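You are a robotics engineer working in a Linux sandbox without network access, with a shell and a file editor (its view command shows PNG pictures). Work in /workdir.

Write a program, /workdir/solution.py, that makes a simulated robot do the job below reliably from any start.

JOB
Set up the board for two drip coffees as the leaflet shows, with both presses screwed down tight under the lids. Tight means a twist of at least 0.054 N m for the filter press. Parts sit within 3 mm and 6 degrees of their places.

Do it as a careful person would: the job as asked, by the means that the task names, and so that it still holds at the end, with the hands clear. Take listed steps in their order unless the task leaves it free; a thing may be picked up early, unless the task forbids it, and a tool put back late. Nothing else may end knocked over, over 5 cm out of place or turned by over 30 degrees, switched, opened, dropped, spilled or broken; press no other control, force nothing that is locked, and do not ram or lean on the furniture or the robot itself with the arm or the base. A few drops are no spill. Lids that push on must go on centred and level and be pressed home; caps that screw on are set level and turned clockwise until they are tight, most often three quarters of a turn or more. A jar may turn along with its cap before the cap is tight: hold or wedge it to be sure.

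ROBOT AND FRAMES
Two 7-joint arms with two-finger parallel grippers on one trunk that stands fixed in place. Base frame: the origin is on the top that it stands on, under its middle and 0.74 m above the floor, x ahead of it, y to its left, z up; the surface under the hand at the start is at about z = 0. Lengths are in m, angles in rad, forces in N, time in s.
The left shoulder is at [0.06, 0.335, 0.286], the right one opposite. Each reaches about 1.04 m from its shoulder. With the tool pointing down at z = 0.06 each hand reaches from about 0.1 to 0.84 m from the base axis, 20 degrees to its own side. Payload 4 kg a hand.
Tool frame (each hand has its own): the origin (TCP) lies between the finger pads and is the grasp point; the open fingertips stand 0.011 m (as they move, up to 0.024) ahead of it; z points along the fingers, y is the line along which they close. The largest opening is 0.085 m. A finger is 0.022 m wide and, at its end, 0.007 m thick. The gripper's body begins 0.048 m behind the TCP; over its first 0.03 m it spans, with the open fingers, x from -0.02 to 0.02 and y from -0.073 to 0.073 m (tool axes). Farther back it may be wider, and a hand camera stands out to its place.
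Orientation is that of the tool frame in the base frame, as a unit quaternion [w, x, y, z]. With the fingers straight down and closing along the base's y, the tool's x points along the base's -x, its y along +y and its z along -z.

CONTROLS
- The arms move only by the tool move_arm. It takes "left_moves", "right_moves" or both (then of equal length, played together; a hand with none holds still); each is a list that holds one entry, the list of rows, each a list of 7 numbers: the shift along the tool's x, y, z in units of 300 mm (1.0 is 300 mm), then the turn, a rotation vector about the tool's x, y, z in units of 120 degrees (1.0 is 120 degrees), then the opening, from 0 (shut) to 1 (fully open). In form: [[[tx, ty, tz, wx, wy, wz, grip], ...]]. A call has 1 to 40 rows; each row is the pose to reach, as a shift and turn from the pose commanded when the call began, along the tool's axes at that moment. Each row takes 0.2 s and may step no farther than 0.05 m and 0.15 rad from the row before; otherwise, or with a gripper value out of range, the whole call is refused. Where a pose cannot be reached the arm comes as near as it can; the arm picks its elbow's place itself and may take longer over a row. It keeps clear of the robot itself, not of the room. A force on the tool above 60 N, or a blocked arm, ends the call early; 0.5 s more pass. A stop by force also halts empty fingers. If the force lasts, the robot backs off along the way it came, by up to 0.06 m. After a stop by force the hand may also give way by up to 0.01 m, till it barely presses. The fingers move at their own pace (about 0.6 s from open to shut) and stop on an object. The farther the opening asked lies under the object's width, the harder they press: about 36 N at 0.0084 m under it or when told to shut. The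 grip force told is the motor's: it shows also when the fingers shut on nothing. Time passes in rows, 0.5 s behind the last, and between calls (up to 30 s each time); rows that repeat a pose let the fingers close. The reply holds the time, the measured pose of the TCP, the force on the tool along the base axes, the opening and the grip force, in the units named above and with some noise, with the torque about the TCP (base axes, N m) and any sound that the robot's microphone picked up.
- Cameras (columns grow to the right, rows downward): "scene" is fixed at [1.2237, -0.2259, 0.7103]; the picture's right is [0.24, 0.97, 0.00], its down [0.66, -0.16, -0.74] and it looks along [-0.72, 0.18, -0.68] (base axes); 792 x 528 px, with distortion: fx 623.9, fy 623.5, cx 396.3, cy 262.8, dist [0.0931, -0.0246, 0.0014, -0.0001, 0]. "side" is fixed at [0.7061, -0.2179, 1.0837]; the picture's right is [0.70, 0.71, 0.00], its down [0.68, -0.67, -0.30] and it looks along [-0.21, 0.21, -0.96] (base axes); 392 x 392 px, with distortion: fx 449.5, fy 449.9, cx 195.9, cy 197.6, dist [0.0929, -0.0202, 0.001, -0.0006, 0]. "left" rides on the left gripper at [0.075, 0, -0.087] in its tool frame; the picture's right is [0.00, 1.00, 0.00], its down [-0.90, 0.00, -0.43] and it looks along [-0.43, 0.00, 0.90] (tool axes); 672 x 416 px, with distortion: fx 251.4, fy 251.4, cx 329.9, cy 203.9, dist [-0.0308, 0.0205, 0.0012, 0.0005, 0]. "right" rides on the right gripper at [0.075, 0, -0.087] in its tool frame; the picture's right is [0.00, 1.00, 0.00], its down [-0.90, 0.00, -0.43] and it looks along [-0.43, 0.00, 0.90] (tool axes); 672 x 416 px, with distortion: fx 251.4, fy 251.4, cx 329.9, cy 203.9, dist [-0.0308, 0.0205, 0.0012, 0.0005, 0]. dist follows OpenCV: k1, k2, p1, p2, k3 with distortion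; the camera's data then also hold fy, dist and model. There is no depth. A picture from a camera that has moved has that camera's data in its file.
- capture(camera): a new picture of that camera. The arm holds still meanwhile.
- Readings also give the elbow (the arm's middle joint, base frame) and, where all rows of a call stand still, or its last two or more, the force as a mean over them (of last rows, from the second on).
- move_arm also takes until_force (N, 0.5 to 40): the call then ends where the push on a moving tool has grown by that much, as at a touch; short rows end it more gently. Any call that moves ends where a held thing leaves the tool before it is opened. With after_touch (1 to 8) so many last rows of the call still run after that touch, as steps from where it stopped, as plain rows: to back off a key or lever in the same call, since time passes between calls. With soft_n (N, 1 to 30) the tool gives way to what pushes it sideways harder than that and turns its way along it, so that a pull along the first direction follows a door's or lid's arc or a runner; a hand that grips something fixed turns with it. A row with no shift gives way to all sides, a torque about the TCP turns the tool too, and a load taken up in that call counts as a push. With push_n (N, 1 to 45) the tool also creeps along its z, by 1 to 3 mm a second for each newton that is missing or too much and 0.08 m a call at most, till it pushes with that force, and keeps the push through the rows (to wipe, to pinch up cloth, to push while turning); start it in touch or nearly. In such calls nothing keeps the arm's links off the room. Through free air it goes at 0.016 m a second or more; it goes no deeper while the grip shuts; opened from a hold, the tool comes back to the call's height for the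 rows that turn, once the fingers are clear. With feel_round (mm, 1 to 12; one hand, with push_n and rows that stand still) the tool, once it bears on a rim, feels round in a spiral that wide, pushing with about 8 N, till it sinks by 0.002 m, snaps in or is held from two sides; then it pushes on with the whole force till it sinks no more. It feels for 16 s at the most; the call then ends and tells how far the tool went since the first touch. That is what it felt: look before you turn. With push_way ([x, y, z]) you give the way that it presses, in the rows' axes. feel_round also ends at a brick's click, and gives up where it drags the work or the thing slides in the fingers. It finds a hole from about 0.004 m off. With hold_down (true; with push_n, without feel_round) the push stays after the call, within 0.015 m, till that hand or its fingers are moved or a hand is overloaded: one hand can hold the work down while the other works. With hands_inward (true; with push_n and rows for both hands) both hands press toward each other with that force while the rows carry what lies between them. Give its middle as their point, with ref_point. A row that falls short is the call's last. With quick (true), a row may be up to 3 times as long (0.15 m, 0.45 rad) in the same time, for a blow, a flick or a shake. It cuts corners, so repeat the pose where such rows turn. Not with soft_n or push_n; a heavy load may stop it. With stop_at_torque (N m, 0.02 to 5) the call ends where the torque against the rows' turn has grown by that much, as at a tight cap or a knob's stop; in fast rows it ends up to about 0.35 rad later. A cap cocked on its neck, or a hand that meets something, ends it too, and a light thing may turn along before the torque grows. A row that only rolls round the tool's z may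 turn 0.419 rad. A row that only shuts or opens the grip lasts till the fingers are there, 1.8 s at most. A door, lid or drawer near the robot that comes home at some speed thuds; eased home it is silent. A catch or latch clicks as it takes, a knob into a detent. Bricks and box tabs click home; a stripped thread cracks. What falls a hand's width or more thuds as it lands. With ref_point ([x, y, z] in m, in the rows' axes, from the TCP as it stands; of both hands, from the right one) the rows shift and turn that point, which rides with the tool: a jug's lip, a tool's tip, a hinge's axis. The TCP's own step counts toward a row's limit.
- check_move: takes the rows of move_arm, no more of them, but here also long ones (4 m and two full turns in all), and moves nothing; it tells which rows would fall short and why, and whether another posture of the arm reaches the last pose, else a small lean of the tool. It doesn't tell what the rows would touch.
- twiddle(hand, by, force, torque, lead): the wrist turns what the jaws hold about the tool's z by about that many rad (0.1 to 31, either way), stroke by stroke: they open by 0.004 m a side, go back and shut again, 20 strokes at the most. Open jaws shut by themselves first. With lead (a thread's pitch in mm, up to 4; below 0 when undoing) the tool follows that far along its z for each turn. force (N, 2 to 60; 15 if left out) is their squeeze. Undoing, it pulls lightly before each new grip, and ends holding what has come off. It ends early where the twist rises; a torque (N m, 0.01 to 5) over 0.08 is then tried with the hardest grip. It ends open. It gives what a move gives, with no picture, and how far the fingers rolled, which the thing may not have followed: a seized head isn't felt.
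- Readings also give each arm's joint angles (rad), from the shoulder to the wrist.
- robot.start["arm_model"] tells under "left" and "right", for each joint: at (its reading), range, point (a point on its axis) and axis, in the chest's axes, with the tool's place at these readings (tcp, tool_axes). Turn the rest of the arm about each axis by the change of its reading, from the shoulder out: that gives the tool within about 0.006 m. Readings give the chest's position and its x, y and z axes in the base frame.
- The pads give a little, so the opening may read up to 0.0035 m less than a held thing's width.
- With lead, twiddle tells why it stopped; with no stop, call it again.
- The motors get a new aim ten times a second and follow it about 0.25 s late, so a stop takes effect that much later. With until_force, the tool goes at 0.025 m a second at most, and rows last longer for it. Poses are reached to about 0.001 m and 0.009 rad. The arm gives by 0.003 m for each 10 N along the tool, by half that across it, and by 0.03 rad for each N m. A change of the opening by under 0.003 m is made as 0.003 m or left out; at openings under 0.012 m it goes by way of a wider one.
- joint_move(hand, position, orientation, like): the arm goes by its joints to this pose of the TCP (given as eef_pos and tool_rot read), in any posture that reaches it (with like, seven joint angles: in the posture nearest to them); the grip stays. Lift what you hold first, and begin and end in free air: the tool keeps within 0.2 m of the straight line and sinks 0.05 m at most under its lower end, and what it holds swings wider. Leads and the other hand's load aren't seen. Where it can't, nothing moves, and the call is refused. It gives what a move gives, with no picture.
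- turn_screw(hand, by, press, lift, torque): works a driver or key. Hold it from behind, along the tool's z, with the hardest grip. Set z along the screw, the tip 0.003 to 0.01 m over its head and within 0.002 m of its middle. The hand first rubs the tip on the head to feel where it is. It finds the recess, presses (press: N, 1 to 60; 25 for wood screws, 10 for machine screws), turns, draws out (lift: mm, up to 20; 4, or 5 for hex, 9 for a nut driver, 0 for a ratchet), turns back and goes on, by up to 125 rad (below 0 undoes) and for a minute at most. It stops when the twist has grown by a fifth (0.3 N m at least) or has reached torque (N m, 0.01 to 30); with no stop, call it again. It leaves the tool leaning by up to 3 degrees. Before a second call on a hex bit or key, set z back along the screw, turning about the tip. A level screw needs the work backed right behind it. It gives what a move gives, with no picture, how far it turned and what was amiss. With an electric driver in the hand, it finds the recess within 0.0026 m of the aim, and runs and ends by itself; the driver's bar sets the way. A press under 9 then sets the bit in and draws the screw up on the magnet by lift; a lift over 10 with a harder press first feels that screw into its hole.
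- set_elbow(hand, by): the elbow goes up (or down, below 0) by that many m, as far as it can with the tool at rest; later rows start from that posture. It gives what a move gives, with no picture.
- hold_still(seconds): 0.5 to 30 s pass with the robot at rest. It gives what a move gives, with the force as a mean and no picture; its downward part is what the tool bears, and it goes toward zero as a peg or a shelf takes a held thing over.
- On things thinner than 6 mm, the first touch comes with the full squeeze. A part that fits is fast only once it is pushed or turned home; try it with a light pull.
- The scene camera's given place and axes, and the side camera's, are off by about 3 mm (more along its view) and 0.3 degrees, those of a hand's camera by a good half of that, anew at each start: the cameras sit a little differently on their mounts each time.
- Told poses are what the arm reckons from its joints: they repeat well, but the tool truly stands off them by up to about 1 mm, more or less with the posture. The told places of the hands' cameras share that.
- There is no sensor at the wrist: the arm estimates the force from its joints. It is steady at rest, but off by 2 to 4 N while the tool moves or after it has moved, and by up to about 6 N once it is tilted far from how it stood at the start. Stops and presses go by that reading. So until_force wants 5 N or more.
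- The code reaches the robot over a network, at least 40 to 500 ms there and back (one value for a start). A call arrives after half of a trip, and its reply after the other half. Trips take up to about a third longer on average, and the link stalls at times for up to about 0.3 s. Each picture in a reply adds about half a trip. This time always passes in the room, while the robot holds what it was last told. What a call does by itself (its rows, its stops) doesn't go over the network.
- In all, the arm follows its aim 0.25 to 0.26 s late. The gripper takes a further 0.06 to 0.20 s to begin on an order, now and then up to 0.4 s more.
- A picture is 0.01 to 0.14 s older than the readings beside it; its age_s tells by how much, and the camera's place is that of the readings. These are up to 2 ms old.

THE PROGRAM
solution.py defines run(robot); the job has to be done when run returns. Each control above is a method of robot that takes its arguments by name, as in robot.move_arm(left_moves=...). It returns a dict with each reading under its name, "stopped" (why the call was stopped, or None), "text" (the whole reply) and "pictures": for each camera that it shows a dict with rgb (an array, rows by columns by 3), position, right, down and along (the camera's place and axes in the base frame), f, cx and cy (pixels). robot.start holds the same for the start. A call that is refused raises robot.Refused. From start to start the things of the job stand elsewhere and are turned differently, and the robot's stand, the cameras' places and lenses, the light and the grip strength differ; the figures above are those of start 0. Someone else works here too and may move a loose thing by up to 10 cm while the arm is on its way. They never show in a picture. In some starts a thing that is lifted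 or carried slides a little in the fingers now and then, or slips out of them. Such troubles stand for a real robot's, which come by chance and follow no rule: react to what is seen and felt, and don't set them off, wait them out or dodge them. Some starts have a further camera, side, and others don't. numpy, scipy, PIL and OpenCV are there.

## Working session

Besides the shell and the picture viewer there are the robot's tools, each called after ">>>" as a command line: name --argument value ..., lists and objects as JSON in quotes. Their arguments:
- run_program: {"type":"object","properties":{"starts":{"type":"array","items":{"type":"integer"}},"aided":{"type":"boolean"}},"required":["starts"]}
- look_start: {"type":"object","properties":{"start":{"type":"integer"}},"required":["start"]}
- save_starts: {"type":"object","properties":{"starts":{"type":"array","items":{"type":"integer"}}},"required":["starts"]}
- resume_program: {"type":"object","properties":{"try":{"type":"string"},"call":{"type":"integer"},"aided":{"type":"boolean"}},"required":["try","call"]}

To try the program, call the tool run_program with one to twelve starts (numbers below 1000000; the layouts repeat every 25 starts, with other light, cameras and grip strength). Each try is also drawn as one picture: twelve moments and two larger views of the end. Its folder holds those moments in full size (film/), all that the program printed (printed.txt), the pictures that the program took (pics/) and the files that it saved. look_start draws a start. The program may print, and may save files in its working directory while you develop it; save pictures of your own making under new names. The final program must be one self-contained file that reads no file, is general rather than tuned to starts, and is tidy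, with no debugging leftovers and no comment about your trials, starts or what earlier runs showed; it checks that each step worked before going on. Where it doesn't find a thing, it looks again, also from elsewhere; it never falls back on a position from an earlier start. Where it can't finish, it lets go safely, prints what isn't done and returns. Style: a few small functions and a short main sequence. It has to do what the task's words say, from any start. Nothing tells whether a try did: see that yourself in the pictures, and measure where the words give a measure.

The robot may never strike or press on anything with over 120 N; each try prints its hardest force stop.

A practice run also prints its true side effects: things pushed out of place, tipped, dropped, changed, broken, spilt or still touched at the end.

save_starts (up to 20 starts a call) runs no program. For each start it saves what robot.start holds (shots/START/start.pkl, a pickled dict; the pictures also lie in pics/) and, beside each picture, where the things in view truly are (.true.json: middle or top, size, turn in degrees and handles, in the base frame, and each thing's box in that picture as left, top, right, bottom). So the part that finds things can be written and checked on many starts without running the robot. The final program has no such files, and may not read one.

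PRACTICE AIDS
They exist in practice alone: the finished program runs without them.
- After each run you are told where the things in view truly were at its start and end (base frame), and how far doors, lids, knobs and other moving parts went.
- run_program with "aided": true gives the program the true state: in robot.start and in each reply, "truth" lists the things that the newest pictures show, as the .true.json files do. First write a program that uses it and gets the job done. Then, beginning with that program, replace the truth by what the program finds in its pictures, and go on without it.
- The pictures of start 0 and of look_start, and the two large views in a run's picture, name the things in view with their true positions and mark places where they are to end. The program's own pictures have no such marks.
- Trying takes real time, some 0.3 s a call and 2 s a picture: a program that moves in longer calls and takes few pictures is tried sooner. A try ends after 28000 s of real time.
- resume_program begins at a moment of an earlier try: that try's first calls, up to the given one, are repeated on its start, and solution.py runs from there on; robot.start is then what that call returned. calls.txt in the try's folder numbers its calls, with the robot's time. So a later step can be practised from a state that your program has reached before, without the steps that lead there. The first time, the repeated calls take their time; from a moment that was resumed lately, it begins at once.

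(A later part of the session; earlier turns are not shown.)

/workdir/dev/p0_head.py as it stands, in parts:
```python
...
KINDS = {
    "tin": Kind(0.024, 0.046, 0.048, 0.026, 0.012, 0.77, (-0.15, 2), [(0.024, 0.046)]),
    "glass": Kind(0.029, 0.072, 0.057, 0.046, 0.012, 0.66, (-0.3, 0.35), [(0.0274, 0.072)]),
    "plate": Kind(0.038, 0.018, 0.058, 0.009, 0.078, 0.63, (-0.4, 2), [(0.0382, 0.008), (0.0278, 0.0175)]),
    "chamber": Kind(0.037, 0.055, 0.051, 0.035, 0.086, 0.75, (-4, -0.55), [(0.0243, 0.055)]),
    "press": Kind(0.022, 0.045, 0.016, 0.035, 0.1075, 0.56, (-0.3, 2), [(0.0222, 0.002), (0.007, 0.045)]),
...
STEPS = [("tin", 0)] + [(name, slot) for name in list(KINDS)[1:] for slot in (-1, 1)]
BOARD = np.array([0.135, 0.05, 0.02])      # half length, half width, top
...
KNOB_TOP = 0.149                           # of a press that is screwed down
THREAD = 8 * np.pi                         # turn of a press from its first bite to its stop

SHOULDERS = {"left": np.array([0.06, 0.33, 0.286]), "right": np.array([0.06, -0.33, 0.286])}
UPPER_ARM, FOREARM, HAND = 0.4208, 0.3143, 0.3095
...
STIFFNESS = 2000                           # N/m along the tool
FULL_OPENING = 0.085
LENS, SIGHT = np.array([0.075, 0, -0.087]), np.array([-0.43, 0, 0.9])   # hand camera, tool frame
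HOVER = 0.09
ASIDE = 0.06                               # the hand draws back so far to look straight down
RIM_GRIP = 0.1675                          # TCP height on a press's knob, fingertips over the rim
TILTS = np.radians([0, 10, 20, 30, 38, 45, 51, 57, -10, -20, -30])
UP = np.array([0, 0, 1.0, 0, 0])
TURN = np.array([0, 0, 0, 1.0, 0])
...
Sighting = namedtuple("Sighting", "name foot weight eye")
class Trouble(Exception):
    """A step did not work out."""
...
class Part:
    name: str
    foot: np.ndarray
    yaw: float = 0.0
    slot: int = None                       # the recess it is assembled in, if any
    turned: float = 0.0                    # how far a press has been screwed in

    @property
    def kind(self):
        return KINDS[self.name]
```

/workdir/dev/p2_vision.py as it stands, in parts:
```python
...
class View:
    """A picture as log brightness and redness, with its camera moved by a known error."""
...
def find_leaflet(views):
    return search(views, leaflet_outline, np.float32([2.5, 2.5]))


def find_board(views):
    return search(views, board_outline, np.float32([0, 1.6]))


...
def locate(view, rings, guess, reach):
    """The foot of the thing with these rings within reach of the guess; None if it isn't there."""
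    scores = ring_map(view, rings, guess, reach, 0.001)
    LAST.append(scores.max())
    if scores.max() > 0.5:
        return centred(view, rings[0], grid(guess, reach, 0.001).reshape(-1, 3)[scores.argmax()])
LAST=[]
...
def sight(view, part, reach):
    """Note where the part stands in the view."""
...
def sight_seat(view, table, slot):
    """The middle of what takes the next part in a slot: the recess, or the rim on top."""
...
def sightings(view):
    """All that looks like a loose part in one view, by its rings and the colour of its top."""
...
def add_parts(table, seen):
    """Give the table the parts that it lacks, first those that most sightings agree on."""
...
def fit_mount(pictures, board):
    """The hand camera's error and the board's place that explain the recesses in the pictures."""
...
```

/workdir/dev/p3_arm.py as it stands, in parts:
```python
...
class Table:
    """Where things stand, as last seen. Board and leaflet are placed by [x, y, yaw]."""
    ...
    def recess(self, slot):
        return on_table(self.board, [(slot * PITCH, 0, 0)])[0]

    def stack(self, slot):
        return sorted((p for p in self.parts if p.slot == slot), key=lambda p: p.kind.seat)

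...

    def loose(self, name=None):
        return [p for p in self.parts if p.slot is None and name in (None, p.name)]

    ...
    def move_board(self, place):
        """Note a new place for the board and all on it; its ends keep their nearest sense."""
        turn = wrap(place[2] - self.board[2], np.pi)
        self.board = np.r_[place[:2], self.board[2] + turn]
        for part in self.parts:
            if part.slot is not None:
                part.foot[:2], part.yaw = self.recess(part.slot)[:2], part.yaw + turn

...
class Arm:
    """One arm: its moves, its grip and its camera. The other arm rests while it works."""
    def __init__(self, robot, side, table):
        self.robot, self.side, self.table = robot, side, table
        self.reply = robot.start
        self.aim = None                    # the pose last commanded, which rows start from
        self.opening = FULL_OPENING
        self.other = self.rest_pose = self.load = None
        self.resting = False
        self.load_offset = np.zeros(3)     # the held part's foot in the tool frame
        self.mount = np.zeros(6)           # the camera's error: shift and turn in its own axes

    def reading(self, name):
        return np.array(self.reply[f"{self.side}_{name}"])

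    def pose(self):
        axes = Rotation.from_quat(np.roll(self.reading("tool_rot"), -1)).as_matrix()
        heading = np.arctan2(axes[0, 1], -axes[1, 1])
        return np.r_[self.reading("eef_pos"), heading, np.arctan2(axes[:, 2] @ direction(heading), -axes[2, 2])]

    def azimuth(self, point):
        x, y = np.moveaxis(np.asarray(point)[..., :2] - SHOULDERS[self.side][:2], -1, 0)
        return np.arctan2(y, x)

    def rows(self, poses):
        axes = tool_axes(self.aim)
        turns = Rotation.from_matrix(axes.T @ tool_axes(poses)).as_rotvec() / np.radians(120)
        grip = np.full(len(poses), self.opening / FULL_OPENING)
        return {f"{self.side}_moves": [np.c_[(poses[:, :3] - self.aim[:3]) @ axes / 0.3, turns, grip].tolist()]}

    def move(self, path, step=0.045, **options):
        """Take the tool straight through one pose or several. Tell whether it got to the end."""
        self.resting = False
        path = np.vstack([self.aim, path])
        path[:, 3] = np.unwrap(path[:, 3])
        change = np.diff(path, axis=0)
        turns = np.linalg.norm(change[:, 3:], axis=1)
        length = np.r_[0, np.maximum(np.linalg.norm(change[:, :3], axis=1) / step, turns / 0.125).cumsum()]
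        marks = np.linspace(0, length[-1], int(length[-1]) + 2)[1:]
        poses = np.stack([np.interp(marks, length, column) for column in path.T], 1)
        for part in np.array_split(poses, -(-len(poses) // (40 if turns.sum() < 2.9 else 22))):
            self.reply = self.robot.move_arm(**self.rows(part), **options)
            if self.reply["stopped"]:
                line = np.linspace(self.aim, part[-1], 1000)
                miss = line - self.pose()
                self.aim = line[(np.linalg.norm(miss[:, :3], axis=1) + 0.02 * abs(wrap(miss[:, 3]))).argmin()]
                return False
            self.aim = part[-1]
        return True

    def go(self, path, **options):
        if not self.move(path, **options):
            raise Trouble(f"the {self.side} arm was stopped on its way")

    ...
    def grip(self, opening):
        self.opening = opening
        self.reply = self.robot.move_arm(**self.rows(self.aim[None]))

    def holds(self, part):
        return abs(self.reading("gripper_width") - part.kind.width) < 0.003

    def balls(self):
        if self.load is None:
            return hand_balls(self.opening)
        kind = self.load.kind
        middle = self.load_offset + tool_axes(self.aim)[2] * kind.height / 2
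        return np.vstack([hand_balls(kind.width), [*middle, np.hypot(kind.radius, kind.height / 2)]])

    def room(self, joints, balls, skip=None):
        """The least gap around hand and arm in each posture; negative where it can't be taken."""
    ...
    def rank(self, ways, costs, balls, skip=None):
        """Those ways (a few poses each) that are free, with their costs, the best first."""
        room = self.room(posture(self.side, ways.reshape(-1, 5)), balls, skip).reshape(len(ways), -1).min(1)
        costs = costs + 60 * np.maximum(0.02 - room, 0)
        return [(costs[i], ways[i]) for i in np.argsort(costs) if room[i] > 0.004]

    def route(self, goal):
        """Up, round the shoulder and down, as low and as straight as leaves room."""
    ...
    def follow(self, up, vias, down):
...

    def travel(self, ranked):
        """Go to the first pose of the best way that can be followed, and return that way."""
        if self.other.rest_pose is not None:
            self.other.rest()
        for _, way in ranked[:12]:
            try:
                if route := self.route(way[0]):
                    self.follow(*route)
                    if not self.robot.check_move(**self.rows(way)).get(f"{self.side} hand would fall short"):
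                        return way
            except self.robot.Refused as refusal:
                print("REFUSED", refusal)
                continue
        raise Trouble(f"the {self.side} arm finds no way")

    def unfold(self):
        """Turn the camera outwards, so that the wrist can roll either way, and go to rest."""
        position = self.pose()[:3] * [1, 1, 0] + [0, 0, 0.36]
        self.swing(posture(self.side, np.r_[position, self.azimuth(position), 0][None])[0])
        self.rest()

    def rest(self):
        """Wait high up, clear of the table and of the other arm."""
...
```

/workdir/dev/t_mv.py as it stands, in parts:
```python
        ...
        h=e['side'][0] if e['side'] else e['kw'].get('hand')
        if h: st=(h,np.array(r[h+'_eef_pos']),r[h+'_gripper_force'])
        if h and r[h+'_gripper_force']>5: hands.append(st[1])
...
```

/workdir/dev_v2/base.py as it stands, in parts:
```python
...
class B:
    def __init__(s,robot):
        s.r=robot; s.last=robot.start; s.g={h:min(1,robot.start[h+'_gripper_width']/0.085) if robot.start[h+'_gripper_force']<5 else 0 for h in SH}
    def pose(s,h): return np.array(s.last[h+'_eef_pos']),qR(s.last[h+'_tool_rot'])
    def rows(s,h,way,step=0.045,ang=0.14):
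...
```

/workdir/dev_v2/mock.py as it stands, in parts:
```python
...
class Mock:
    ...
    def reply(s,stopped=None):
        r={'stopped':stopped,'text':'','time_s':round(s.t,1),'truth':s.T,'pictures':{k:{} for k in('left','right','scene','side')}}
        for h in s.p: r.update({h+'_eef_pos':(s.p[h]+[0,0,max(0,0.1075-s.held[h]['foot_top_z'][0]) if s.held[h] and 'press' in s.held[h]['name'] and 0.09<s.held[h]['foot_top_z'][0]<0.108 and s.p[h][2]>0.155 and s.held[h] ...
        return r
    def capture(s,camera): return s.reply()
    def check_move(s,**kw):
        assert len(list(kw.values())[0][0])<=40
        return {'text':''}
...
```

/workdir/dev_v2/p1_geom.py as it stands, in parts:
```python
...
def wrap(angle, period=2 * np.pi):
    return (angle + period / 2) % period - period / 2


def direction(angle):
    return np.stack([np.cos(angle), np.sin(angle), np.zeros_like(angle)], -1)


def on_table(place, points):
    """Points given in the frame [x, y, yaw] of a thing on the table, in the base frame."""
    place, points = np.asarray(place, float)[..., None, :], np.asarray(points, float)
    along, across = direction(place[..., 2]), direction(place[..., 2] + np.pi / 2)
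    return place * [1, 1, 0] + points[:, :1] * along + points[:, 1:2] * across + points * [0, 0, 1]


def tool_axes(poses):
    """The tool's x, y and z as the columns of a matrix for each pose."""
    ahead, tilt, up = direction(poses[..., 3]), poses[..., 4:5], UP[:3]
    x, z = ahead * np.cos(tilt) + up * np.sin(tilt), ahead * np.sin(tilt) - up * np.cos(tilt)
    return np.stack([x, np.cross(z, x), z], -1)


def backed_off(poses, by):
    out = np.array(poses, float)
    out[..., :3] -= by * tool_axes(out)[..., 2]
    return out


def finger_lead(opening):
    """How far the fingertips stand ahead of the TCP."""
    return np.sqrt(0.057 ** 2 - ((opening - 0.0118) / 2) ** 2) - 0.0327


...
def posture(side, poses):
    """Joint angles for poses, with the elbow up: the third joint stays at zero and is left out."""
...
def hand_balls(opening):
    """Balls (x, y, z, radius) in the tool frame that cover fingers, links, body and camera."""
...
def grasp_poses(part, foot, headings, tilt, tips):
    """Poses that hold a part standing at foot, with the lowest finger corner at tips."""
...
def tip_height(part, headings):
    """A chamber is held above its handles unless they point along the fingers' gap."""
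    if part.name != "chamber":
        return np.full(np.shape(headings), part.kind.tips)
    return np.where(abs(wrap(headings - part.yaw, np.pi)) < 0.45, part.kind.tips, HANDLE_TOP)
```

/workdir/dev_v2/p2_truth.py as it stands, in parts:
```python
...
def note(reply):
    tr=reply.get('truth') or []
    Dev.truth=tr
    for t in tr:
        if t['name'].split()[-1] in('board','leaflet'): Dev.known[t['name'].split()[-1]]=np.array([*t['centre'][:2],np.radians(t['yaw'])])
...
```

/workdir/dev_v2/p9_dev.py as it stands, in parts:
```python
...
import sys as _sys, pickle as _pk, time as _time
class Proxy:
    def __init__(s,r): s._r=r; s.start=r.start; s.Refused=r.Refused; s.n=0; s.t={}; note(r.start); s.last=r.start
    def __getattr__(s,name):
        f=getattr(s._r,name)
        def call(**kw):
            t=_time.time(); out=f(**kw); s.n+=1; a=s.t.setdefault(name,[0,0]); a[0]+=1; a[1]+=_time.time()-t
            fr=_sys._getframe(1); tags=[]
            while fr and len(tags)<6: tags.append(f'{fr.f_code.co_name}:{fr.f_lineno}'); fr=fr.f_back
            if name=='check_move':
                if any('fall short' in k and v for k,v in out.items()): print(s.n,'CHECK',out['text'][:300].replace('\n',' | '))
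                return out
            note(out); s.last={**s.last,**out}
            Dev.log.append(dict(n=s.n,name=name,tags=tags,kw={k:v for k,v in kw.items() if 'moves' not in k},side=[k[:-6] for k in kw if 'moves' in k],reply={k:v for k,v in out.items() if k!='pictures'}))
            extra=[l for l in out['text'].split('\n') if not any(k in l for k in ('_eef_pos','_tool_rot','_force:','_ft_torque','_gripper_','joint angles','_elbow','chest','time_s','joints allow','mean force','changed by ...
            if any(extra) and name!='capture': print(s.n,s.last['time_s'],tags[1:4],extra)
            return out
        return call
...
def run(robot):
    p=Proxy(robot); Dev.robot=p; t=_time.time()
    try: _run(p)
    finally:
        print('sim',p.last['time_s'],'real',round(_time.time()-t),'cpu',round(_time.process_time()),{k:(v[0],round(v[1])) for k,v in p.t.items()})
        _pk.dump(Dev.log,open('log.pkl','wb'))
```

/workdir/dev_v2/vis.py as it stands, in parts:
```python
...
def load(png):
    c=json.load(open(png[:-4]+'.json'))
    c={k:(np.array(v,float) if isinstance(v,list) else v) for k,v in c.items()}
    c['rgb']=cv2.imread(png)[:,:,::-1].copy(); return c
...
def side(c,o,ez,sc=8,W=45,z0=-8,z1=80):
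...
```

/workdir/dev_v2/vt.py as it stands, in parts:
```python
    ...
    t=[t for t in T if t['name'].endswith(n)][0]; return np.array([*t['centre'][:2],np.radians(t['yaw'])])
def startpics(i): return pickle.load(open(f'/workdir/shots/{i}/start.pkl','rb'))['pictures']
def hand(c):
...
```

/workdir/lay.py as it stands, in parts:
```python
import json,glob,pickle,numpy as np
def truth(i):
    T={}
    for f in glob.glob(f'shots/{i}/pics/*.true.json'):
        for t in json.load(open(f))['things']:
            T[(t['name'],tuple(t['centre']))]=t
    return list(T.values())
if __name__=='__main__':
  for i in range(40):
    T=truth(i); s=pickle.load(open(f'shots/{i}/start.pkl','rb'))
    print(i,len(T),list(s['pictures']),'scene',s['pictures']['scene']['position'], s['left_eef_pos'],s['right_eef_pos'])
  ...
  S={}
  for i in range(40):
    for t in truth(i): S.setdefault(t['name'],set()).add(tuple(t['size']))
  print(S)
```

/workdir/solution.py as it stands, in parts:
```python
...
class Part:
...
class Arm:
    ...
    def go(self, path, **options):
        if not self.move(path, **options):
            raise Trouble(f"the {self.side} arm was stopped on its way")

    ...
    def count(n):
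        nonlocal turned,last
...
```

```bash
cd /workdir && cat > dev/p4_skills.py <<'EOF'
# ---------------------------------------------------------------- looking around

def look(arm):
    return View(arm.robot.capture(camera=arm.side)["pictures"][arm.side], arm.mount)


def fixed_views(robot):
    names = [name for name in robot.start["pictures"] if name not in SHOULDERS]
    return [View(robot.capture(camera=name)["pictures"][name]) for name in names]


def overlook(arm, point, turn=0.0):
    """A view from high up with the point in its middle."""
    turns, tilts = np.mgrid[-0.9:0.91:0.3, 0:1.1:0.15].reshape(2, -1)
    poses = np.stack(np.broadcast_arrays(*point, arm.azimuth(point) + turns, tilts), -1)
    poses[:, :3] -= tool_axes(poses) @ (LENS + 0.44 * SIGHT)
    arm.travel(arm.rank(poses[:, None], abs(tilts - 0.4) + 0.3 * abs(turns - turn), hand_balls(FULL_OPENING)))
    if arm.opening < FULL_OPENING:
        arm.grip(FULL_OPENING)
    return look(arm)


def look_down(arm, slot, heading=None):
    """A close view from straight above a slot of the board, at about the given heading."""
    point = arm.table.recess(slot) + [0, 0, arm.table.top(slot) + (0.16 if arm.load else 0.08)]
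    headings = arm.azimuth(point) + np.linspace(-1.9, 1.9, 39)
    poses = np.c_[point - ASIDE * direction(headings), headings, 0 * headings]
    costs = abs(wrap(headings - (arm.aim[3] if heading is None else heading)))
    arm.travel(arm.rank(poses[:, None], costs, arm.balls()))
    return look(arm)


def calibrate(arm):
    """Find the board, and how the hand camera sits from its recesses seen from several sides."""
    table, pictures = arm.table, []
    views = [overlook(arm, table.recess(0))] + fixed_views(arm.robot)
    table.leaflet, table.board = find_leaflet(views), find_board(views)
    for slot, height, turn in [(0, .2, 1.4), (-1, .11, 1.4), (1, .11, 0), (-1, .2, 0), (1, .2, -1.4), (0, .11, -1.4)]:
        turns = np.linspace(-1.5, 1.5, 16)
        point = table.recess(slot) + [0, 0, height]
        poses = np.stack(np.broadcast_arrays(*point, arm.azimuth(point) + turns, 0), -1)
        arm.travel(arm.rank(poses[:, None], abs(turns - turn), arm.balls()))
        pictures.append(look(arm).picture)
    arm.mount, table.board = fit_mount(pictures, table.board)


def follow_board(arm):
    """Find the board again, and measure its place by what shows in its outer slots."""
    table = arm.table
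    table.move_board(find_board([look(arm)] + fixed_views(arm.robot)))
    first, last = (sight_seat(look_down(arm, slot), table, slot) for slot in (-1, 1))
    table.move_board(np.r_[(first + last)[:2] / 2, np.arctan2(*(last - first)[1::-1])])


def survey(main):
    """Look the table over from both hands, from other places too till all parts are found."""
    table, views, seen = main.table, [], []
    for shift, turn in ((0, 0), (0.13, 0.6), (-0.13, -0.6)):
        for arm in (main, main.other):
            for along in np.linspace(-0.45, 0.45, 4) + shift:
                with suppress(Trouble):
                    views.append(overlook(arm, on_table(table.leaflet, [(along, -0.3, 0)])[0], turn))
                    seen += sightings(views[-1])
        table.leaflet = find_leaflet(views[-8:] + fixed_views(main.robot))
        table.parts = [p for p in table.parts if p.slot is not None]
        add_parts(table, seen)
        table.free_points += [p.foot for p in table.parts]
        print("survey", len(views), " ".join(f"{p.name[:2]}{p.support:.1f}" for p in table.loose()))
        if not any(map(table.lacks, KINDS)):
            return


# ---------------------------------------------------------------- picking and placing

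def open_for(part):
    return min(part.kind.width + 0.022, 0.08)


def ways_in(goals, aside=0.0):
    """For each goal: the pose to look from, poses between, and the goal itself."""
    start = backed_off(goals, HOVER)
    start[:, :3] -= aside * direction(goals[:, 3])
    return np.stack([start, goals + UP * HOVER, goals + UP * HOVER / 2, backed_off(goals, HOVER / 2), goals], 1)


def grasps(arm, part, tilts):
    """The ways in which the arm can pick the part up, the best first."""
    turn, tilt = (a.ravel() for a in np.meshgrid(np.arange(-1.8, 1.81, 0.12), tilts))
    headings = arm.azimuth(part.foot) + turn
    tips = tip_height(part, headings)
    costs = 3 * abs(tilt) + (0.2 + abs(tilt)) * abs(turn) + 40 * (tips - part.kind.tips)
    ways = ways_in(grasp_poses(part, part.foot, headings, tilt, tips))
    return arm.rank(ways, costs, hand_balls(open_for(part)), part.foot)


def approach(arm, part, tilts):
    """Look at the part from close by, and return the pose in which to grip it."""
    arm.opening = open_for(part)
    for _ in range(3):
        *_, heading, tilt = arm.travel(grasps(arm, part, tilts))[-1]
        arm.grip(open_for(part))
        foot, tips = part.foot, tip_height(part, heading)
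        sight(look(arm), part, 0.015)
        if np.linalg.norm(part.foot - foot) < 0.008 and tip_height(part, heading) == tips:
            return grasp_poses(part, part.foot, heading, tilt, tips)
    raise Trouble(f"a {part.name} does not stay put")


def pick(arm, part, tilts=(0.0,)):
    """Grip the part, if it is still there once the fingers are around it, and lift it."""
    goal = approach(arm, part, tilts)
    arm.go(backed_off(goal, HOVER - 0.015))
    if arm.move(goal, step=0.006, until_force=10) and locate(look(arm), part.kind.rings, part.foot, 0.004) is not None:
        arm.grip(0)
    if not arm.holds(part):
        arm.grip(open_for(part))
        arm.go(backed_off(goal, HOVER))
        raise Trouble(f"the grip missed a {part.name}")
    arm.load, arm.load_offset = part, (part.foot - goal[:3]) @ tool_axes(goal) * [1, 0, 1]
    arm.table.parts.remove(part)
    part.yaw -= goal[3]
    arm.go(goal + UP * HOVER, step=0.02)


def carrying_poses(arm, foot, headings):
    """Poses in which the held part stands upright at foot."""
    poses = np.stack(np.broadcast_arrays(*np.moveaxis(foot, -1, 0), headings, arm.load_tilt), -1)
    poses[..., :3] -= tool_axes(poses) @ arm.load_offset
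    return poses


def put_down(arm, foot, heading, slot=None):
    """Lower the held part till it bears, and let go of it if that is where it should."""
    part, goal = arm.load, carrying_poses(arm, foot, heading)
    entry, leeway = (0.004, 0.009) if slot is None else (arm.table.top(slot) - foot[2], 0.003)
    arm.go([goal + UP * HOVER, goal + UP * (entry + 0.03)], step=0.03)
    arm.go(goal + UP * (entry + 0.009), step=0.01)
    arm.move(goal - UP * 0.006, step=0.0015, until_force=6)
    print("lowered", part.name, slot, ((arm.pose() - goal)[:3] * 1000).round(1), arm.reading("force"))
    if arm.pose()[2] - goal[2] > leeway or not arm.holds(part):
        arm.go(goal + UP * HOVER, step=0.02)
        raise Trouble(f"a {part.name} did not go into its place")
    part.foot, part.slot, part.yaw = foot, slot, part.yaw + heading
    arm.table.parts.append(part)
    arm.load = None
    arm.grip(open_for(part))
    arm.go(goal + UP * HOVER, step=0.02)


def free_spots(arm, main):
    """Ways to set the held part down in the open, where the main arm can pick it up."""
    table, part = arm.table, arm.load
    spots = on_table(table.leaflet, np.mgrid[-0.45:0.46:0.03, -0.5:-0.15:0.03, 0:1].reshape(3, -1).T)
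    gap = table.gap(spots + [0, 0, 0.01], part.kind.radius)
    reach = np.hypot(*(spots - SHOULDERS[main.side])[:, :2].T)
    costs = 3 * abs(reach - 0.45) + 30 * np.maximum(0.08 - gap, 0)
    keep = (gap > 0.025) & (reach > 0.3) & (reach < 0.66)
    spots, costs = spots[keep], costs[keep]
    turns = np.array([-0.5, 0, 0.5])
    goals = carrying_poses(arm, spots[:, None], arm.azimuth(spots)[:, None] + turns).reshape(-1, 5)
    costs = (costs[:, None] + 0.3 * abs(turns)).ravel()
    return arm.rank(ways_in(goals)[:, 1:], costs, hand_balls(open_for(part)))


def set_aside(arm, main):
    """Stand the held part on a free spot of the table."""
    goal = arm.travel(free_spots(arm, main))[-1]
    put_down(arm, goal[:3] + tool_axes(goal) @ arm.load_offset, goal[3])


def fetch(main, name):
    """Take a loose part upright into the main hand; one out of its reach is brought nearer."""
    choices = [(ranked[0][0] + 0.3 * (arm is not main) + 1.5 * (tilts is TILTS), arm, part, tilts)
               for part in main.table.loose(name)
               for arm, tilts in ((main, (0.0,)), (main, TILTS), (main.other, TILTS))
               if (ranked := grasps(arm, part, tilts))]
    if not choices:
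        raise Trouble(f"there is no {name} within reach")
    _, arm, part, tilts = min(choices, key=lambda choice: choice[0])
    if tilts is TILTS:
        pick(arm, part, TILTS)
        set_aside(arm, main)
    pick(main, part)


def seatings(arm, foot):
    """Ways to bring the held part to foot; a chamber with its handles along the board."""
    turns = np.arange(-1.9, 1.91, 0.1)
    headings, costs = arm.azimuth(foot) + turns, 0.3 * abs(turns)
    if arm.load.name == "chamber":
        askew = wrap(headings + arm.load.yaw - arm.table.board[2], np.pi)
        headings, costs = headings - askew * (abs(askew) < 0.1), costs + 20 * abs(askew) * (abs(askew) >= 0.1)
    return arm.rank(ways_in(carrying_poses(arm, foot, headings), ASIDE), costs, hand_balls(open_for(arm.load)), foot)


def seat(arm, slot):
    """Look at what is to take the held part in a slot, and set the part on it."""
    table, height = arm.table, [0, 0, arm.load.kind.seat]
    for _ in range(3):
        heading = arm.travel(seatings(arm, table.recess(slot) + height))[0, 3]
        offset = np.inf
        with suppress(Trouble):
            offset = sight_seat(look(arm), table, slot) - table.recess(slot)
        print("seat", np.round(offset * 1000, 1))
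        if np.linalg.norm(offset) < 0.0045:
            return put_down(arm, table.recess(slot) + 0.75 * offset + height, heading, slot)
        follow_board(arm)
    raise Trouble("the board does not stay put")


def askew(table, chamber):
    """The turn that would bring a chamber's handles in line with the board."""
    return wrap(table.board[2] - chamber.yaw, np.pi)


def sits_well(arm, part):
    """Look whether an assembled part is centred in its slot, and a chamber in line."""
    sight(look_down(arm, part.slot), part, 0.012)
    offset = np.linalg.norm((part.foot - arm.table.recess(part.slot))[:2])
    print("sits", part.name, part.slot, round(offset * 1000, 1), round(np.degrees(askew(arm.table, part)), 1) if part.name == "chamber" else "", round(LAST[-1], 2))
    return offset < 0.002 and (part.name != "chamber" or abs(askew(arm.table, part)) < 0.055)


# ---------------------------------------------------------------- screwing

def roll_range(arm, point):
    """Middle and width of the range of headings through which the hand can roll on a knob."""
    headings = arm.azimuth(point) + np.linspace(-1.9, 1.9, 39)
    joints = posture(arm.side, np.stack(np.broadcast_arrays(*point[:2], RIM_GRIP, headings, 0), -1))
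    blocked = np.flatnonzero(np.r_[True, arm.room(joints, hand_balls(0.03), point) < 0.012, True])
    widest = np.diff(blocked).argmax()
    if blocked[widest + 1] - blocked[widest] < 9:
        raise Trouble("there is no room to turn a press")
    low, high = headings[blocked[widest]], headings[blocked[widest + 1] - 2]
    return (low + high) / 2, high - low


def reach_knob(arm, pose, opening):
    """Bring the fingers down to a press's knob."""
    arm.opening = opening
    arm.travel([(0, np.array([pose + UP * 0.025, pose]))])
    arm.go(pose, step=0.006, until_force=10)


def twist(arm, angle, force):
    """Turn clockwise while pushing down. The push bends the arm outwards, which is made up for."""
    spot, idle = arm.aim, arm.reading("force")[2]
    for _ in range(9):
        lacking = force + idle - arm.reading("force")[2]
        if lacking < 1.5:
            break
        depth = min(lacking / STIFFNESS, 0.004)
        shift = 0.3 * depth * direction(arm.azimuth(spot)) + 0.7 * (arm.pose() - spot)[:3]
        arm.go(arm.aim - [*shift[:2], depth, 0, 0], step=0.002)
    arm.go(arm.aim - angle * (TURN + UP * LEAD / (2 * np.pi)))
    pushed = arm.reading("force")
    arm.go(np.r_[spot[:2], arm.pose()[2] + 0.0005, arm.aim[3:]], step=0.003)
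    Dev.pushed = pushed, idle


def turned_along(arm, chamber, heading):
    """Lift the hand off the knob and see how far the chamber has gone round with it."""
    before = chamber.yaw
    arm.go(arm.aim + UP * 0.025, step=0.015)
    sight(look_down(arm, chamber.slot, heading), chamber, 0.008)
    return (before - chamber.yaw + 0.4) % np.pi - 0.4


def turn_knob(arm, slot, angle, lean):
    """Grip the knob, set the chamber straight by it (but for lean), and screw the press in.

    Return the turn that was made and how much of it the chamber went along with.
    """
    table = arm.table
    chamber, press = table.stack(slot)[-2:]
    middle, width = roll_range(arm, chamber.foot)
    angle = min(angle, width - 0.2, 2.4)
    start = middle + angle / 2
    heading = np.clip(start - askew(table, chamber) - lean, middle - width / 2, middle + width / 2)
    reach_knob(arm, np.r_[chamber.foot[:2], RIM_GRIP, heading, 0], 0.03)
    arm.grip(0)
    if not arm.holds(press):
        raise Trouble("the grip missed a press")
    arm.go(np.r_[table.recess(slot)[:2], RIM_GRIP, start, 0], step=0.002)
    chamber.yaw += start - heading
    if angle:
        twist(arm, angle, 6)
    arm.grip(0.03)
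    followed = turned_along(arm, chamber, start)
    press.turned += angle - followed
    print("knob", np.degrees([angle, followed, press.turned, -askew(table, chamber)]).round(1), ((chamber.foot - table.recess(slot))[:2] * 1000).round(1), round(LAST[-1], 2))
    return angle, followed


def tighten(arm, chamber):
    """Twist the knob with shut fingertips pressed hard on its top.

    Under that push the chamber only turns along at well over the twist that counts as tight.
    Tell whether it did.
    """
    middle, _ = roll_range(arm, chamber.foot)
    reach_knob(arm, np.r_[chamber.foot[:2], KNOB_TOP + finger_lead(0) + 0.0015, middle + 0.35, 0], 0)
    twist(arm, 0.7, 23)
    followed = turned_along(arm, chamber, middle)
    print("tighten", round(np.degrees(followed), 1), Dev.pushed, ((chamber.foot - arm.table.recess(chamber.slot))[:2] * 1000).round(1))
    return followed > 0.04


def screw_down(arm, slot):
    """Screw the press in till it takes the chamber along, tighten it, and set both straight."""
    chamber, press = arm.table.stack(slot)[-2:]
    sight(look_down(arm, slot), chamber, 0.008)
    while not press.tight:
        if press.turned > 2 * THREAD or (rounds := locals().get("rounds", 0) + 1) > 40:
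            raise Trouble("a press does not come tight")
        angle = max(THREAD - 0.4 - press.turned, 0.16, press.turned - THREAD - 0.5)
        angle, followed = turn_knob(arm, slot, angle, 0.07)
        if followed > 0.07 + 0.03 * angle:
            turn_knob(arm, slot, 0, 0.07)
            press.tight = tighten(arm, chamber)
    for _ in range(3):
        turn_knob(arm, slot, 0, 0)
        if sits_well(arm, chamber):
            return
    raise Trouble("a chamber does not stay straight")


# ---------------------------------------------------------------- the job

def install(main, name, slot):
    """Put a part of this name in its slot, and again if it does not sit well."""
    for _ in range(4):
        part = next((p for p in main.table.stack(slot) if p.name == name), None)
        if part is None:
            fetch(main, name)
        elif name == "press":
            return screw_down(main, slot)
        elif sits_well(main, part):
            return
        else:
            pick(main, part)
        seat(main, slot)
    raise Trouble(f"a {name} does not sit well")


def free_hands(main):
    """Stand down whatever is still held, and draw the fingers clear of everything."""
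    for arm in (main, main.other):
        if arm.load and arm.holds(arm.load):
            set_aside(arm, main)
        elif not arm.resting:
            arm.load = None
            arm.grip(min(arm.reading("gripper_width") + 0.015, FULL_OPENING))
            arm.move(arm.aim + UP * np.clip(0.21 - arm.aim[2], 0, 0.05))


def persist(task, main, *details):
    """Do a task. After trouble, free the hands, look around anew and begin it again."""
    for attempt in range(8):
        try:
            if attempt:
                free_hands(main)
                survey(main)
            return task(main, *details)
        except (Trouble, main.robot.Refused) as trouble:
            print("Trouble:", trouble)
    raise Trouble("there was too much trouble")


def set_up(robot):
    """Both arms and a first idea of the table. Return the arm that suits the board best."""
    views = [View(picture) for picture in robot.start["pictures"].values()]
    free_points = [np.zeros(3), *SHOULDERS.values()] + [np.array(robot.start[f"{s}_eef_pos"]) for s in SHOULDERS]
    table = Table(find_leaflet(views), find_board(views), free_points)
    left, right = Arm(robot, "left", table), Arm(robot, "right", table)
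    left.other, right.other = right, left
    return min(left, right, key=lambda arm: max(abs(np.hypot(*(table.recess(slot) - SHOULDERS[arm.side])[:2]) - 0.47)
                                                for slot in (-1, 1)))


def run(robot):
    main, steps = set_up(robot), list(STEPS)
    try:
        main.other.unfold()
        main.unfold()
        persist(calibrate, main)
        persist(survey, main)
        while steps:
            persist(install, main, *steps[0])
            steps.pop(0)
    except (Trouble, robot.Refused) as trouble:
        print(f"Stopped, as {trouble}. Not done:", ", ".join(name for name, _ in steps))
        with suppress(Trouble, robot.Refused):
            free_hands(main)
    with suppress(Trouble, robot.Refused):
        main.rest()

EOF
python3 - <<'EOF'
p='/workdir/dev/p4_skills.py'; s=open(p).read()
s=s.replace('''    while not press.tight:
        if press.turned > 2 * THREAD or (rounds := locals().get("rounds", 0) + 1) > 40:
            raise Trouble("a press does not come tight")
        angle''','''    for _ in range(50):
        if press.tight:
            turn_knob(arm, slot, 0, 0)
            if sits_well(arm, chamber):
                return
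            continue
        angle''').replace('''    for _ in range(3):
        turn_knob(arm, slot, 0, 0)
        if sits_well(arm, chamber):
            return
    raise Trouble("a chamber does not stay straight")''','''    raise Trouble("a press does not come tight")''')
s=s.replace('''    arm.load, arm.load_offset = part, (part.foot - goal[:3]) @ tool_axes(goal) * [1, 0, 1]
''','''    arm.load, arm.load_tilt = part, goal[4]
    arm.load_offset = (part.foot - goal[:3]) @ tool_axes(goal) * [1, 0, 1]
''')
s=s.replace('''        askew = wrap(headings + arm.load.yaw - arm.table.board[2], np.pi)
        headings, costs = headings - askew * (abs(askew) < 0.1), costs + 20 * abs(askew) * (abs(askew) >= 0.1)
''','''        miss = wrap(headings + arm.load.yaw - arm.table.board[2], np.pi)
        headings, costs = headings - miss * (abs(miss) < 0.1), costs + 20 * abs(miss) * (abs(miss) >= 0.1)
''')
open(p,'w').write(s)
p='/workdir/dev/p0_head.py'; s=open(p).read()
s=s.replace("    turned: float = 0.0                    # how far a press has been screwed in\n","    turned: float = 0.0                    # how far a press has been screwed in\n    tight: bool = False\n")
s=s.replace("THREAD = 8 * np.pi                         # turn of a press from its first bite to its stop\n","THREAD = 8 * np.pi                         # turn of a press from its first bite to its stop\nLEAD = 0.001                               # its way down in one full turn\n")
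open(p,'w').write(s)
p='/workdir/dev/p3_arm.py'; s=open(p).read()
s=s.replace('''    def loose(self''','''    def top(self, slot):
        rim = self.rim(slot)
        return rim.foot[2] + rim.kind.height if rim else BOARD[2]

    def loose(self''')
s=s.replace('''        self.aim = None                    # the pose''','''        self.aim = self.pose()             # the pose''')
s=s.replace('''        self.load_offset = np.zeros(3)     # the held part's foot in the tool frame
''','''        self.load_offset = np.zeros(3)     # the held part's foot in the tool frame
        self.load_tilt = 0.0               # the tool's tilt at which that part is upright
''')
s=s.replace('''            if self.reply["stopped"]:
                line =''','''            if "commanded pose is now the measured one" in self.reply["text"]:
                self.aim = self.pose()
                return False
            if self.reply["stopped"]:
                line =''')
s=s.replace('''middle = self.load_offset + tool_axes(self.aim)[2] * kind.height / 2''','''middle = self.load_offset + tool_axes(np.r_[0, 0, 0, 0, self.load_tilt])[2] * kind.height / 2''')
old=s[s.index("    def travel("):s.index("    def unfold(")]
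new='''    def hop(self, goal):
        """Go straight to a pose nearby, if the way is free. Tell whether it was."""
        line = np.linspace(self.aim, goal + TURN * (self.aim[3] + wrap(goal[3] - self.aim[3]) - goal[3]), 16)
        if np.linalg.norm((goal - self.aim)[:3]) > 0.1 or self.room(posture(self.side, line), self.balls()).min() < 0.008:
            return False
        self.go(goal)
        return True

    def travel(self, ranked):
        """Go to the first pose of the best way that can be followed, and return that way."""
        if self.other.rest_pose is not None:
            self.other.rest()
        for _, way in ranked[:12]:
            try:
                if not self.hop(way[0]):
                    if not (route := self.route(way[0])):
                        continue
                    self.follow(*route)
                if not self.robot.check_move(**self.rows(way)).get(f"{self.side} hand would fall short"):
                    return way
            except self.robot.Refused as refusal:
                print("REFUSED", refusal)
        raise Trouble(f"the {self.side} arm finds no way")

'''
s=s.replace(old,new)
open(p,'w').write(s)
p='/workdir/dev/p9_dev.py'; s=open(p).read()
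s=s.replace("class Proxy:","class Dev: log=[]; pushed=None\nclass Proxy:").replace(" note(r.start);","").replace("note(out); ","")
s=s.replace("_pk.dump(Dev.log,open('log.pkl','wb'))","_pk.dump(Dev.log,open('log.pkl','wb'))\n")
open(p,'w').write(s)
EOF
cat > mk.sh <<'EOF'
cd /workdir; cat dev/p0_head.py dev/p1_geom.py dev/p2_vision.py dev/p3_arm.py dev/p4_skills.py dev/p9_dev.py > solution.py; python3 -c "import ast;ast.parse(open('/workdir/solution.py').read())"; python3 -m pyflakes solution.py 2>/dev/null | head
EOF
sh mk.sh; wc solution.py; cat dev/p9_dev.py | head -8
```

```text
 1079  6331 51804 solution.py

# ---- development logging
import sys as _sys, pickle as _pk, time as _time
class Dev: log=[]; pushed=None
class Proxy:
    def __init__(s,r): s._r=r; s.start=r.start; s.Refused=r.Refused; s.n=0; s.t={}; s.last=r.start
    def __getattr__(s,name):
        f=getattr(s._r,name)
```

```bash
cd /workdir && python3 - <<'EOF'
p='/workdir/dev/p4_skills.py'; s=open(p).read()
s=s.replace('''    arm.opening = opening
    arm.travel([(0, np.array([pose + UP * 0.025, pose]))])''','''    if arm.opening != opening:
        arm.grip(opening)
    arm.travel([(0, np.array([pose + UP * 0.025, pose]))])''')
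open(p,'w').write(s)
EOF
sh mk.sh
cat > dev/mock.py <<'EOF'
import sys,pickle,numpy as np,importlib.util,time
sys.path.insert(0,'/workdir')
from lay import truth
from scipy.spatial.transform import Rotation as Rot
def load(path='/workdir/solution.py'):
    sp=importlib.util.spec_from_file_location('sol',path); m=importlib.util.module_from_spec(sp); sp.loader.exec_module(m); return m
class Mock:
    class Refused(Exception): pass
    def __init__(s,i,S,slip=0,seed=0):
        s.S=S; s.st=pickle.load(open(f'/workdir/shots/{i}/start.pkl','rb')); T=truth(i); s.rng=np.random.default_rng(seed); s.slip=slip
        s.fix={t['name'].split()[-1]:np.array([*t['centre'][:2],np.radians(t['yaw'])]) for t in T if t['name'].split()[-1] in('board','leaflet')}
        s.T=[dict(name=t['name'].split()[-1],foot=np.array([*t['centre'][:2],0.]),yaw=np.radians(t['yaw']),turn=0) for t in T if t['name'].split()[-1] in S.KINDS]
        s.p={h:np.array(s.st[h+'_eef_pos']) for h in('left','right')}
        s.R={h:Rot.from_quat(np.roll(s.st[h+'_tool_rot'],-1)) for h in s.p}; s.w={h:0.085 for h in s.p}; s.held={h:None for h in s.p}; s.t=0; s.F={h:0 for h in s.p}; s.depth={h:0 for h in s.p}; s.calls=0
        s.start={**s.st,**s.reply()}; s.start['pictures']=s.st['pictures']
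        class View:
            def __init__(v,p,m=None): v.picture=p
        S.View=View; S.find_leaflet=lambda v:s.fix['leaflet'].copy(); S.find_board=lambda v:s.fix['board'].copy(); S.fit_mount=lambda p,b:(np.zeros(6),s.fix['board'].copy())
        S.sightings=lambda v:[S.Sighting(t['name'],t['foot'].copy(),1,t['foot']+[0,0,1]) for t in s.T if t['foot'][2]<0.005]
        def locate(v,rings,guess,reach):
            S.LAST.append(1)
            if rings is S.RECESS: c=list(S.on_table(s.fix['board'],[(k*0.085,0,0.02) for k in(-1,0,1)]))
            else: c=[t['foot'] for t in s.T if S.KINDS[t['name']].rings is rings]
            f=min(c,key=lambda f:np.linalg.norm(f-guess))
            return np.r_[f[:2],guess[2]] if np.linalg.norm((f-guess)[:2])<reach else None
        S.locate=locate
        S.handle_yaw=lambda v,foot:min((t for t in s.T if t['name']=='chamber'),key=lambda t:np.linalg.norm(t['foot']-foot))['yaw']%np.pi
    def reply(s,stopped=None,text=''):
        s.calls+=1
        r={'stopped':stopped,'text':text,'time_s':round(s.t,1),'pictures':{k:{} for k in('left','right','scene','side')}}
        for h in s.p: r.update({h+'_eef_pos':(s.p[h]+[0,0,s.depth[h]]).tolist(),h+'_tool_rot':np.roll(s.R[h].as_quat(),1).tolist(),h+'_gripper_width':s.w[h],h+'_gripper_force':36,h+'_force':[0,0,s.depth[h]*2000]})
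        return r
    def capture(s,camera): return s.reply()
    def check_move(s,**kw):
        assert len(list(kw.values())[0][0])<=40; s.calls+=1
        return {'text':''}
    def carry(s,h,p,R):
        p0,R0=s.p[h],s.R[h]; t=s.held[h]; M=R*R0.inv(); dy=M.as_rotvec()[2]; s.p[h],s.R[h]=p,R
        pr=[u for u in s.T if u['name']=='press' and u.get('in') and np.hypot(*(u['foot']-p)[:2])<0.012]
        top=0.173 if s.w[h]==0 else s.S.RIM_GRIP-0.0005
        s.depth[h]=max(0,top-p[2]) if pr and (t is pr[0] or s.w[h]==0) else 0
        if pr and (t is pr[0] or s.depth[h]>0.005):
            u=pr[0]; free=min(-dy*0.99,8*np.pi-u['turn']) if s.depth[h]>0.001 else 0
            u['turn']+=free; u['in']['yaw']+=(dy+free)*(1 if t else 0.25)
        elif t:
            t['foot']=p+M.apply(t['foot']-p0); t['yaw']+=dy
            if t['foot'][2]>0.05 and s.rng.random()<s.slip:
                tb=s.S.Table(s.fix['leaflet'],s.fix['board'],[],[s.S.Part(u['name'],u['foot']) for u in s.T if u is not t])
                c=p*[1,1,0]+np.c_[s.rng.normal(size=(300,2))*np.linspace(0,0.15,300)[:,None],np.zeros(300)]
                t['foot']=c[np.argmax(tb.gap(c,s.S.KINDS[t['name']].radius)>0.01)]; s.held[h]=None; s.w[h]=0; print('SLIP',t['name'],t['foot'].round(2)); return True
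    def joint_move(s,hand,position,orientation,like):
        s.t+=2
        if s.carry(hand,np.array(position),Rot.from_quat(np.roll(orientation,-1))): return s.reply('left','commanded pose is now the measured one')
        return s.reply()
    def move_arm(s,until_force=None,**kw):
        (k,(rows,)),=kw.items(); h=k[:-6]; rows=np.array(rows,float); assert len(rows)<=40
        z=np.vstack([np.zeros(7),rows]); d=np.diff(z,axis=0)
        assert np.linalg.norm(d[:,:3],axis=1).max()*0.3<=0.0501,('step',np.linalg.norm(d[:,:3],axis=1).max()*0.3)
        RR=Rot.from_rotvec(z[:,3:6]*np.radians(120)); assert (RR[:-1].inv()*RR[1:]).magnitude().max()<=0.15
        assert 0<=rows[:,6].min() and rows[:,6].max()<=1
        s.t+=0.2*len(rows)+0.7
        p0,R0=s.p[h],s.R[h]; p=p0+R0.apply(rows[-1,:3]*0.3); R=R0*RR[-1]; stopped=None; t=s.held[h]
        if t and until_force: p=p+[0,0,0.006]; stopped='force'
        if s.carry(h,p,R): return s.reply('left','commanded pose is now the measured one')
        g=rows[-1,6]*0.085
        if g<0.001 and not t:
            c=[u for u in s.T if np.hypot(*(u['foot']-p)[:2])<0.03 and p[2]<u['foot'][2]+s.S.KINDS[u['name']].height+0.018]
            u=max(c,key=lambda u:u['foot'][2]+s.S.KINDS[u['name']].height) if c else None
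            s.held[h]=u; s.w[h]=s.S.KINDS[u['name']].width if u else 0
        elif g>0.001:
            if t and t['name']=='press' and t['foot'][2]>0.09: t['in']=min((u for u in s.T if u['name']=='chamber'),key=lambda u:np.linalg.norm(u['foot']-t['foot']))
            s.held[h]=None; s.w[h]=g; s.depth[h]=0
        return s.reply(stopped)
if __name__=='__main__':
    import io,contextlib,os
    os.chdir('/workdir'); slip=float(os.environ.get('SLIP',0))
    for i in map(int,sys.argv[1:]):
        S=load(); m=Mock(i,S,slip,int(os.environ.get('SEED',0))+i); ev=[]
        op=S.pick
        def pk(arm,part,tilts=(0.0,)):
            f=part.foot.copy()
            try: op(arm,part,tilts)
            finally:
                q=arm.pose()
                if len(tilts)>1: ev.append(f'{part.name[:2]}:{arm.side[0]}{np.degrees(q[4]):.0f}')
        S.pick=pk
        orr=S.roll_range; seen=set()
        def rr(a,p): r=orr(a,p); seen.add(f'{a.side[0]}roll{r[1]:.1f}'); return r
        S.roll_range=rr
        buf=io.StringIO(); t=time.time()
        try:
            with contextlib.redirect_stdout(buf): S.run(m)
        except Exception as e:
            import traceback; traceback.print_exc()
        out=buf.getvalue()
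        print(i,'sim',round(m.t),'calls',m.calls,f'{time.time()-t:.0f}s',' '.join(ev),seen,'slips',out.count('SLIP'),'done',sum(u['foot'][2]>0.005 for u in m.T),[round(np.degrees(u['turn'])) for u in m.T if u['name']=='press'],flush=True)
        for l in out.split('\n'):
            if ('Trouble' in l and not (slip and ('stopped on its way' in l or 'did not go' in l))) or 'Stopped' in l or len(sys.argv)==2 or ('survey' in l and not slip): print('    ',l[:150])
EOF
python3 dev/mock.py 0
```

```text
0 sim 892 calls 877 4s gl:l10 pl:l-0 pl:l-0 {'rroll3.8'} slips 0 done 8 [1440, 0]
     survey 8 gl8.0 pl8.0 ch8.0 li8.0 gl8.0 pl8.0 ch8.0 li8.0 ti8.0 pr8.0 pr8.0
     seat [0. 0. 0.]
     lowered tin 0 [ 0.  0. -0.] [0 0 0]
     sits tin 0 0.0  1
     seat [0. 0. 0.]
     lowered glass -1 [ 0. -0. -0.] [0 0 0]
     sits glass -1 0.0  1
     lowered glass None [-0.  0. -0.] [0 0 0]
     seat [0. 0. 0.]
     lowered glass 1 [0. 0. 0.] [0 0 0]
     sits glass 1 0.0  1
     lowered plate None [-0.  0.  0.] [0 0 0]
     seat [-0. -0.  0.]
     lowered plate -1 [ 0.  0. -0.] [0 0 0]
     sits plate -1 0.0  1
     lowered plate None [0. 0. 0.] [0 0 0]
     seat [0. 0. 0.]
     lowered plate 1 [ 0.  0. -0.] [0 0 0]
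     sits plate 1 0.0  1
     seat [-0. -0.  0.]
     lowered chamber -1 [ 0. -0. -0.] [0 0 0]
     sits chamber -1 0.0 0.0 1
     seat [-0. -0.  0.]
     lowered chamber 1 [ 0.  0. -0.] [0 0 0]
     sits chamber 1 0.0 -0.0 1
     seat [-0. -0.  0.]
     lowered press -1 [-0. -0. -0.] [0 0 0]
     knob [137.5   1.4 136.1   2.6] [-0. -0.] 1
     knob [137.5   1.4 272.3   2.6] [-0. -0.] 1
     knob [137.5   1.4 408.4   2.6] [-0. -0.] 1
     knob [137.5   1.4 544.5   2.6] [-0. -0.] 1
     knob [137.5   1.4 680.7   2.6] [-0. -0.] 1
     knob [137.5   1.4 816.8   2.6] [-0. -0.] 1
     knob [137.5   1.4 952.9   2.6] [-0. -0.] 1
     knob [ 137.5    1.4 1089.1    2.6] [-0. -0.] 1
     knob [ 137.5    1.4 1225.2    2.6] [-0. -0.] 1
     knob [ 137.5    1.4 1361.3    2.6] [-0. -0.] 1
     knob [5.5700e+01 6.0000e-01 1.4165e+03 3.5000e+00] [-0. -0.] 1
     knob [9.2000e+00 1.0000e-01 1.4256e+03 3.9000e+00] [-0. -0.] 1
     knob [9.2000e+00 1.0000e-01 1.4347e+03 3.9000e+00] [-0. -0.] 1
     knob [9.20e+00 3.80e+00 1.44e+03 2.00e-01] [-0. -0.] 1
     knob [   9.2    9.2 1440.    -5.2] [-0. -0.] 1
     knob [   0.   -0. 1440.    4.] [-0. -0.] 1
     tighten 40.1 (array([ 0.        ,  0.        , 23.22281692]), np.int64(0)) [-0. -0.]
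     Trouble: the grip missed a press
     survey 8 li8.0 li8.0 pr8.0
     Trouble: the grip missed a press
     survey 8 li8.0 li8.0 pr8.0
     Trouble: the grip missed a press
     survey 8 li8.0 li8.0 pr8.0
     Trouble: the grip missed a press
     survey 8 li8.0 li8.0 pr8.0
     Trouble: the grip missed a press
     survey 8 li8.0 li8.0 pr8.0
     Trouble: the grip missed a press
     survey 8 li8.0 li8.0 pr8.0
     Trouble: the grip missed a press
     survey 8 li8.0 li8.0 pr8.0
     Trouble: the grip missed a press
     Stopped, as there was too much trouble. Not done: press, press, lid, lid
     sim 891.7 real 4 cpu 5 {'joint_move': (163, 0), 'check_move': (175, 0), 'capture': (151, 0), 'move_arm': (387, 0)}
     
```

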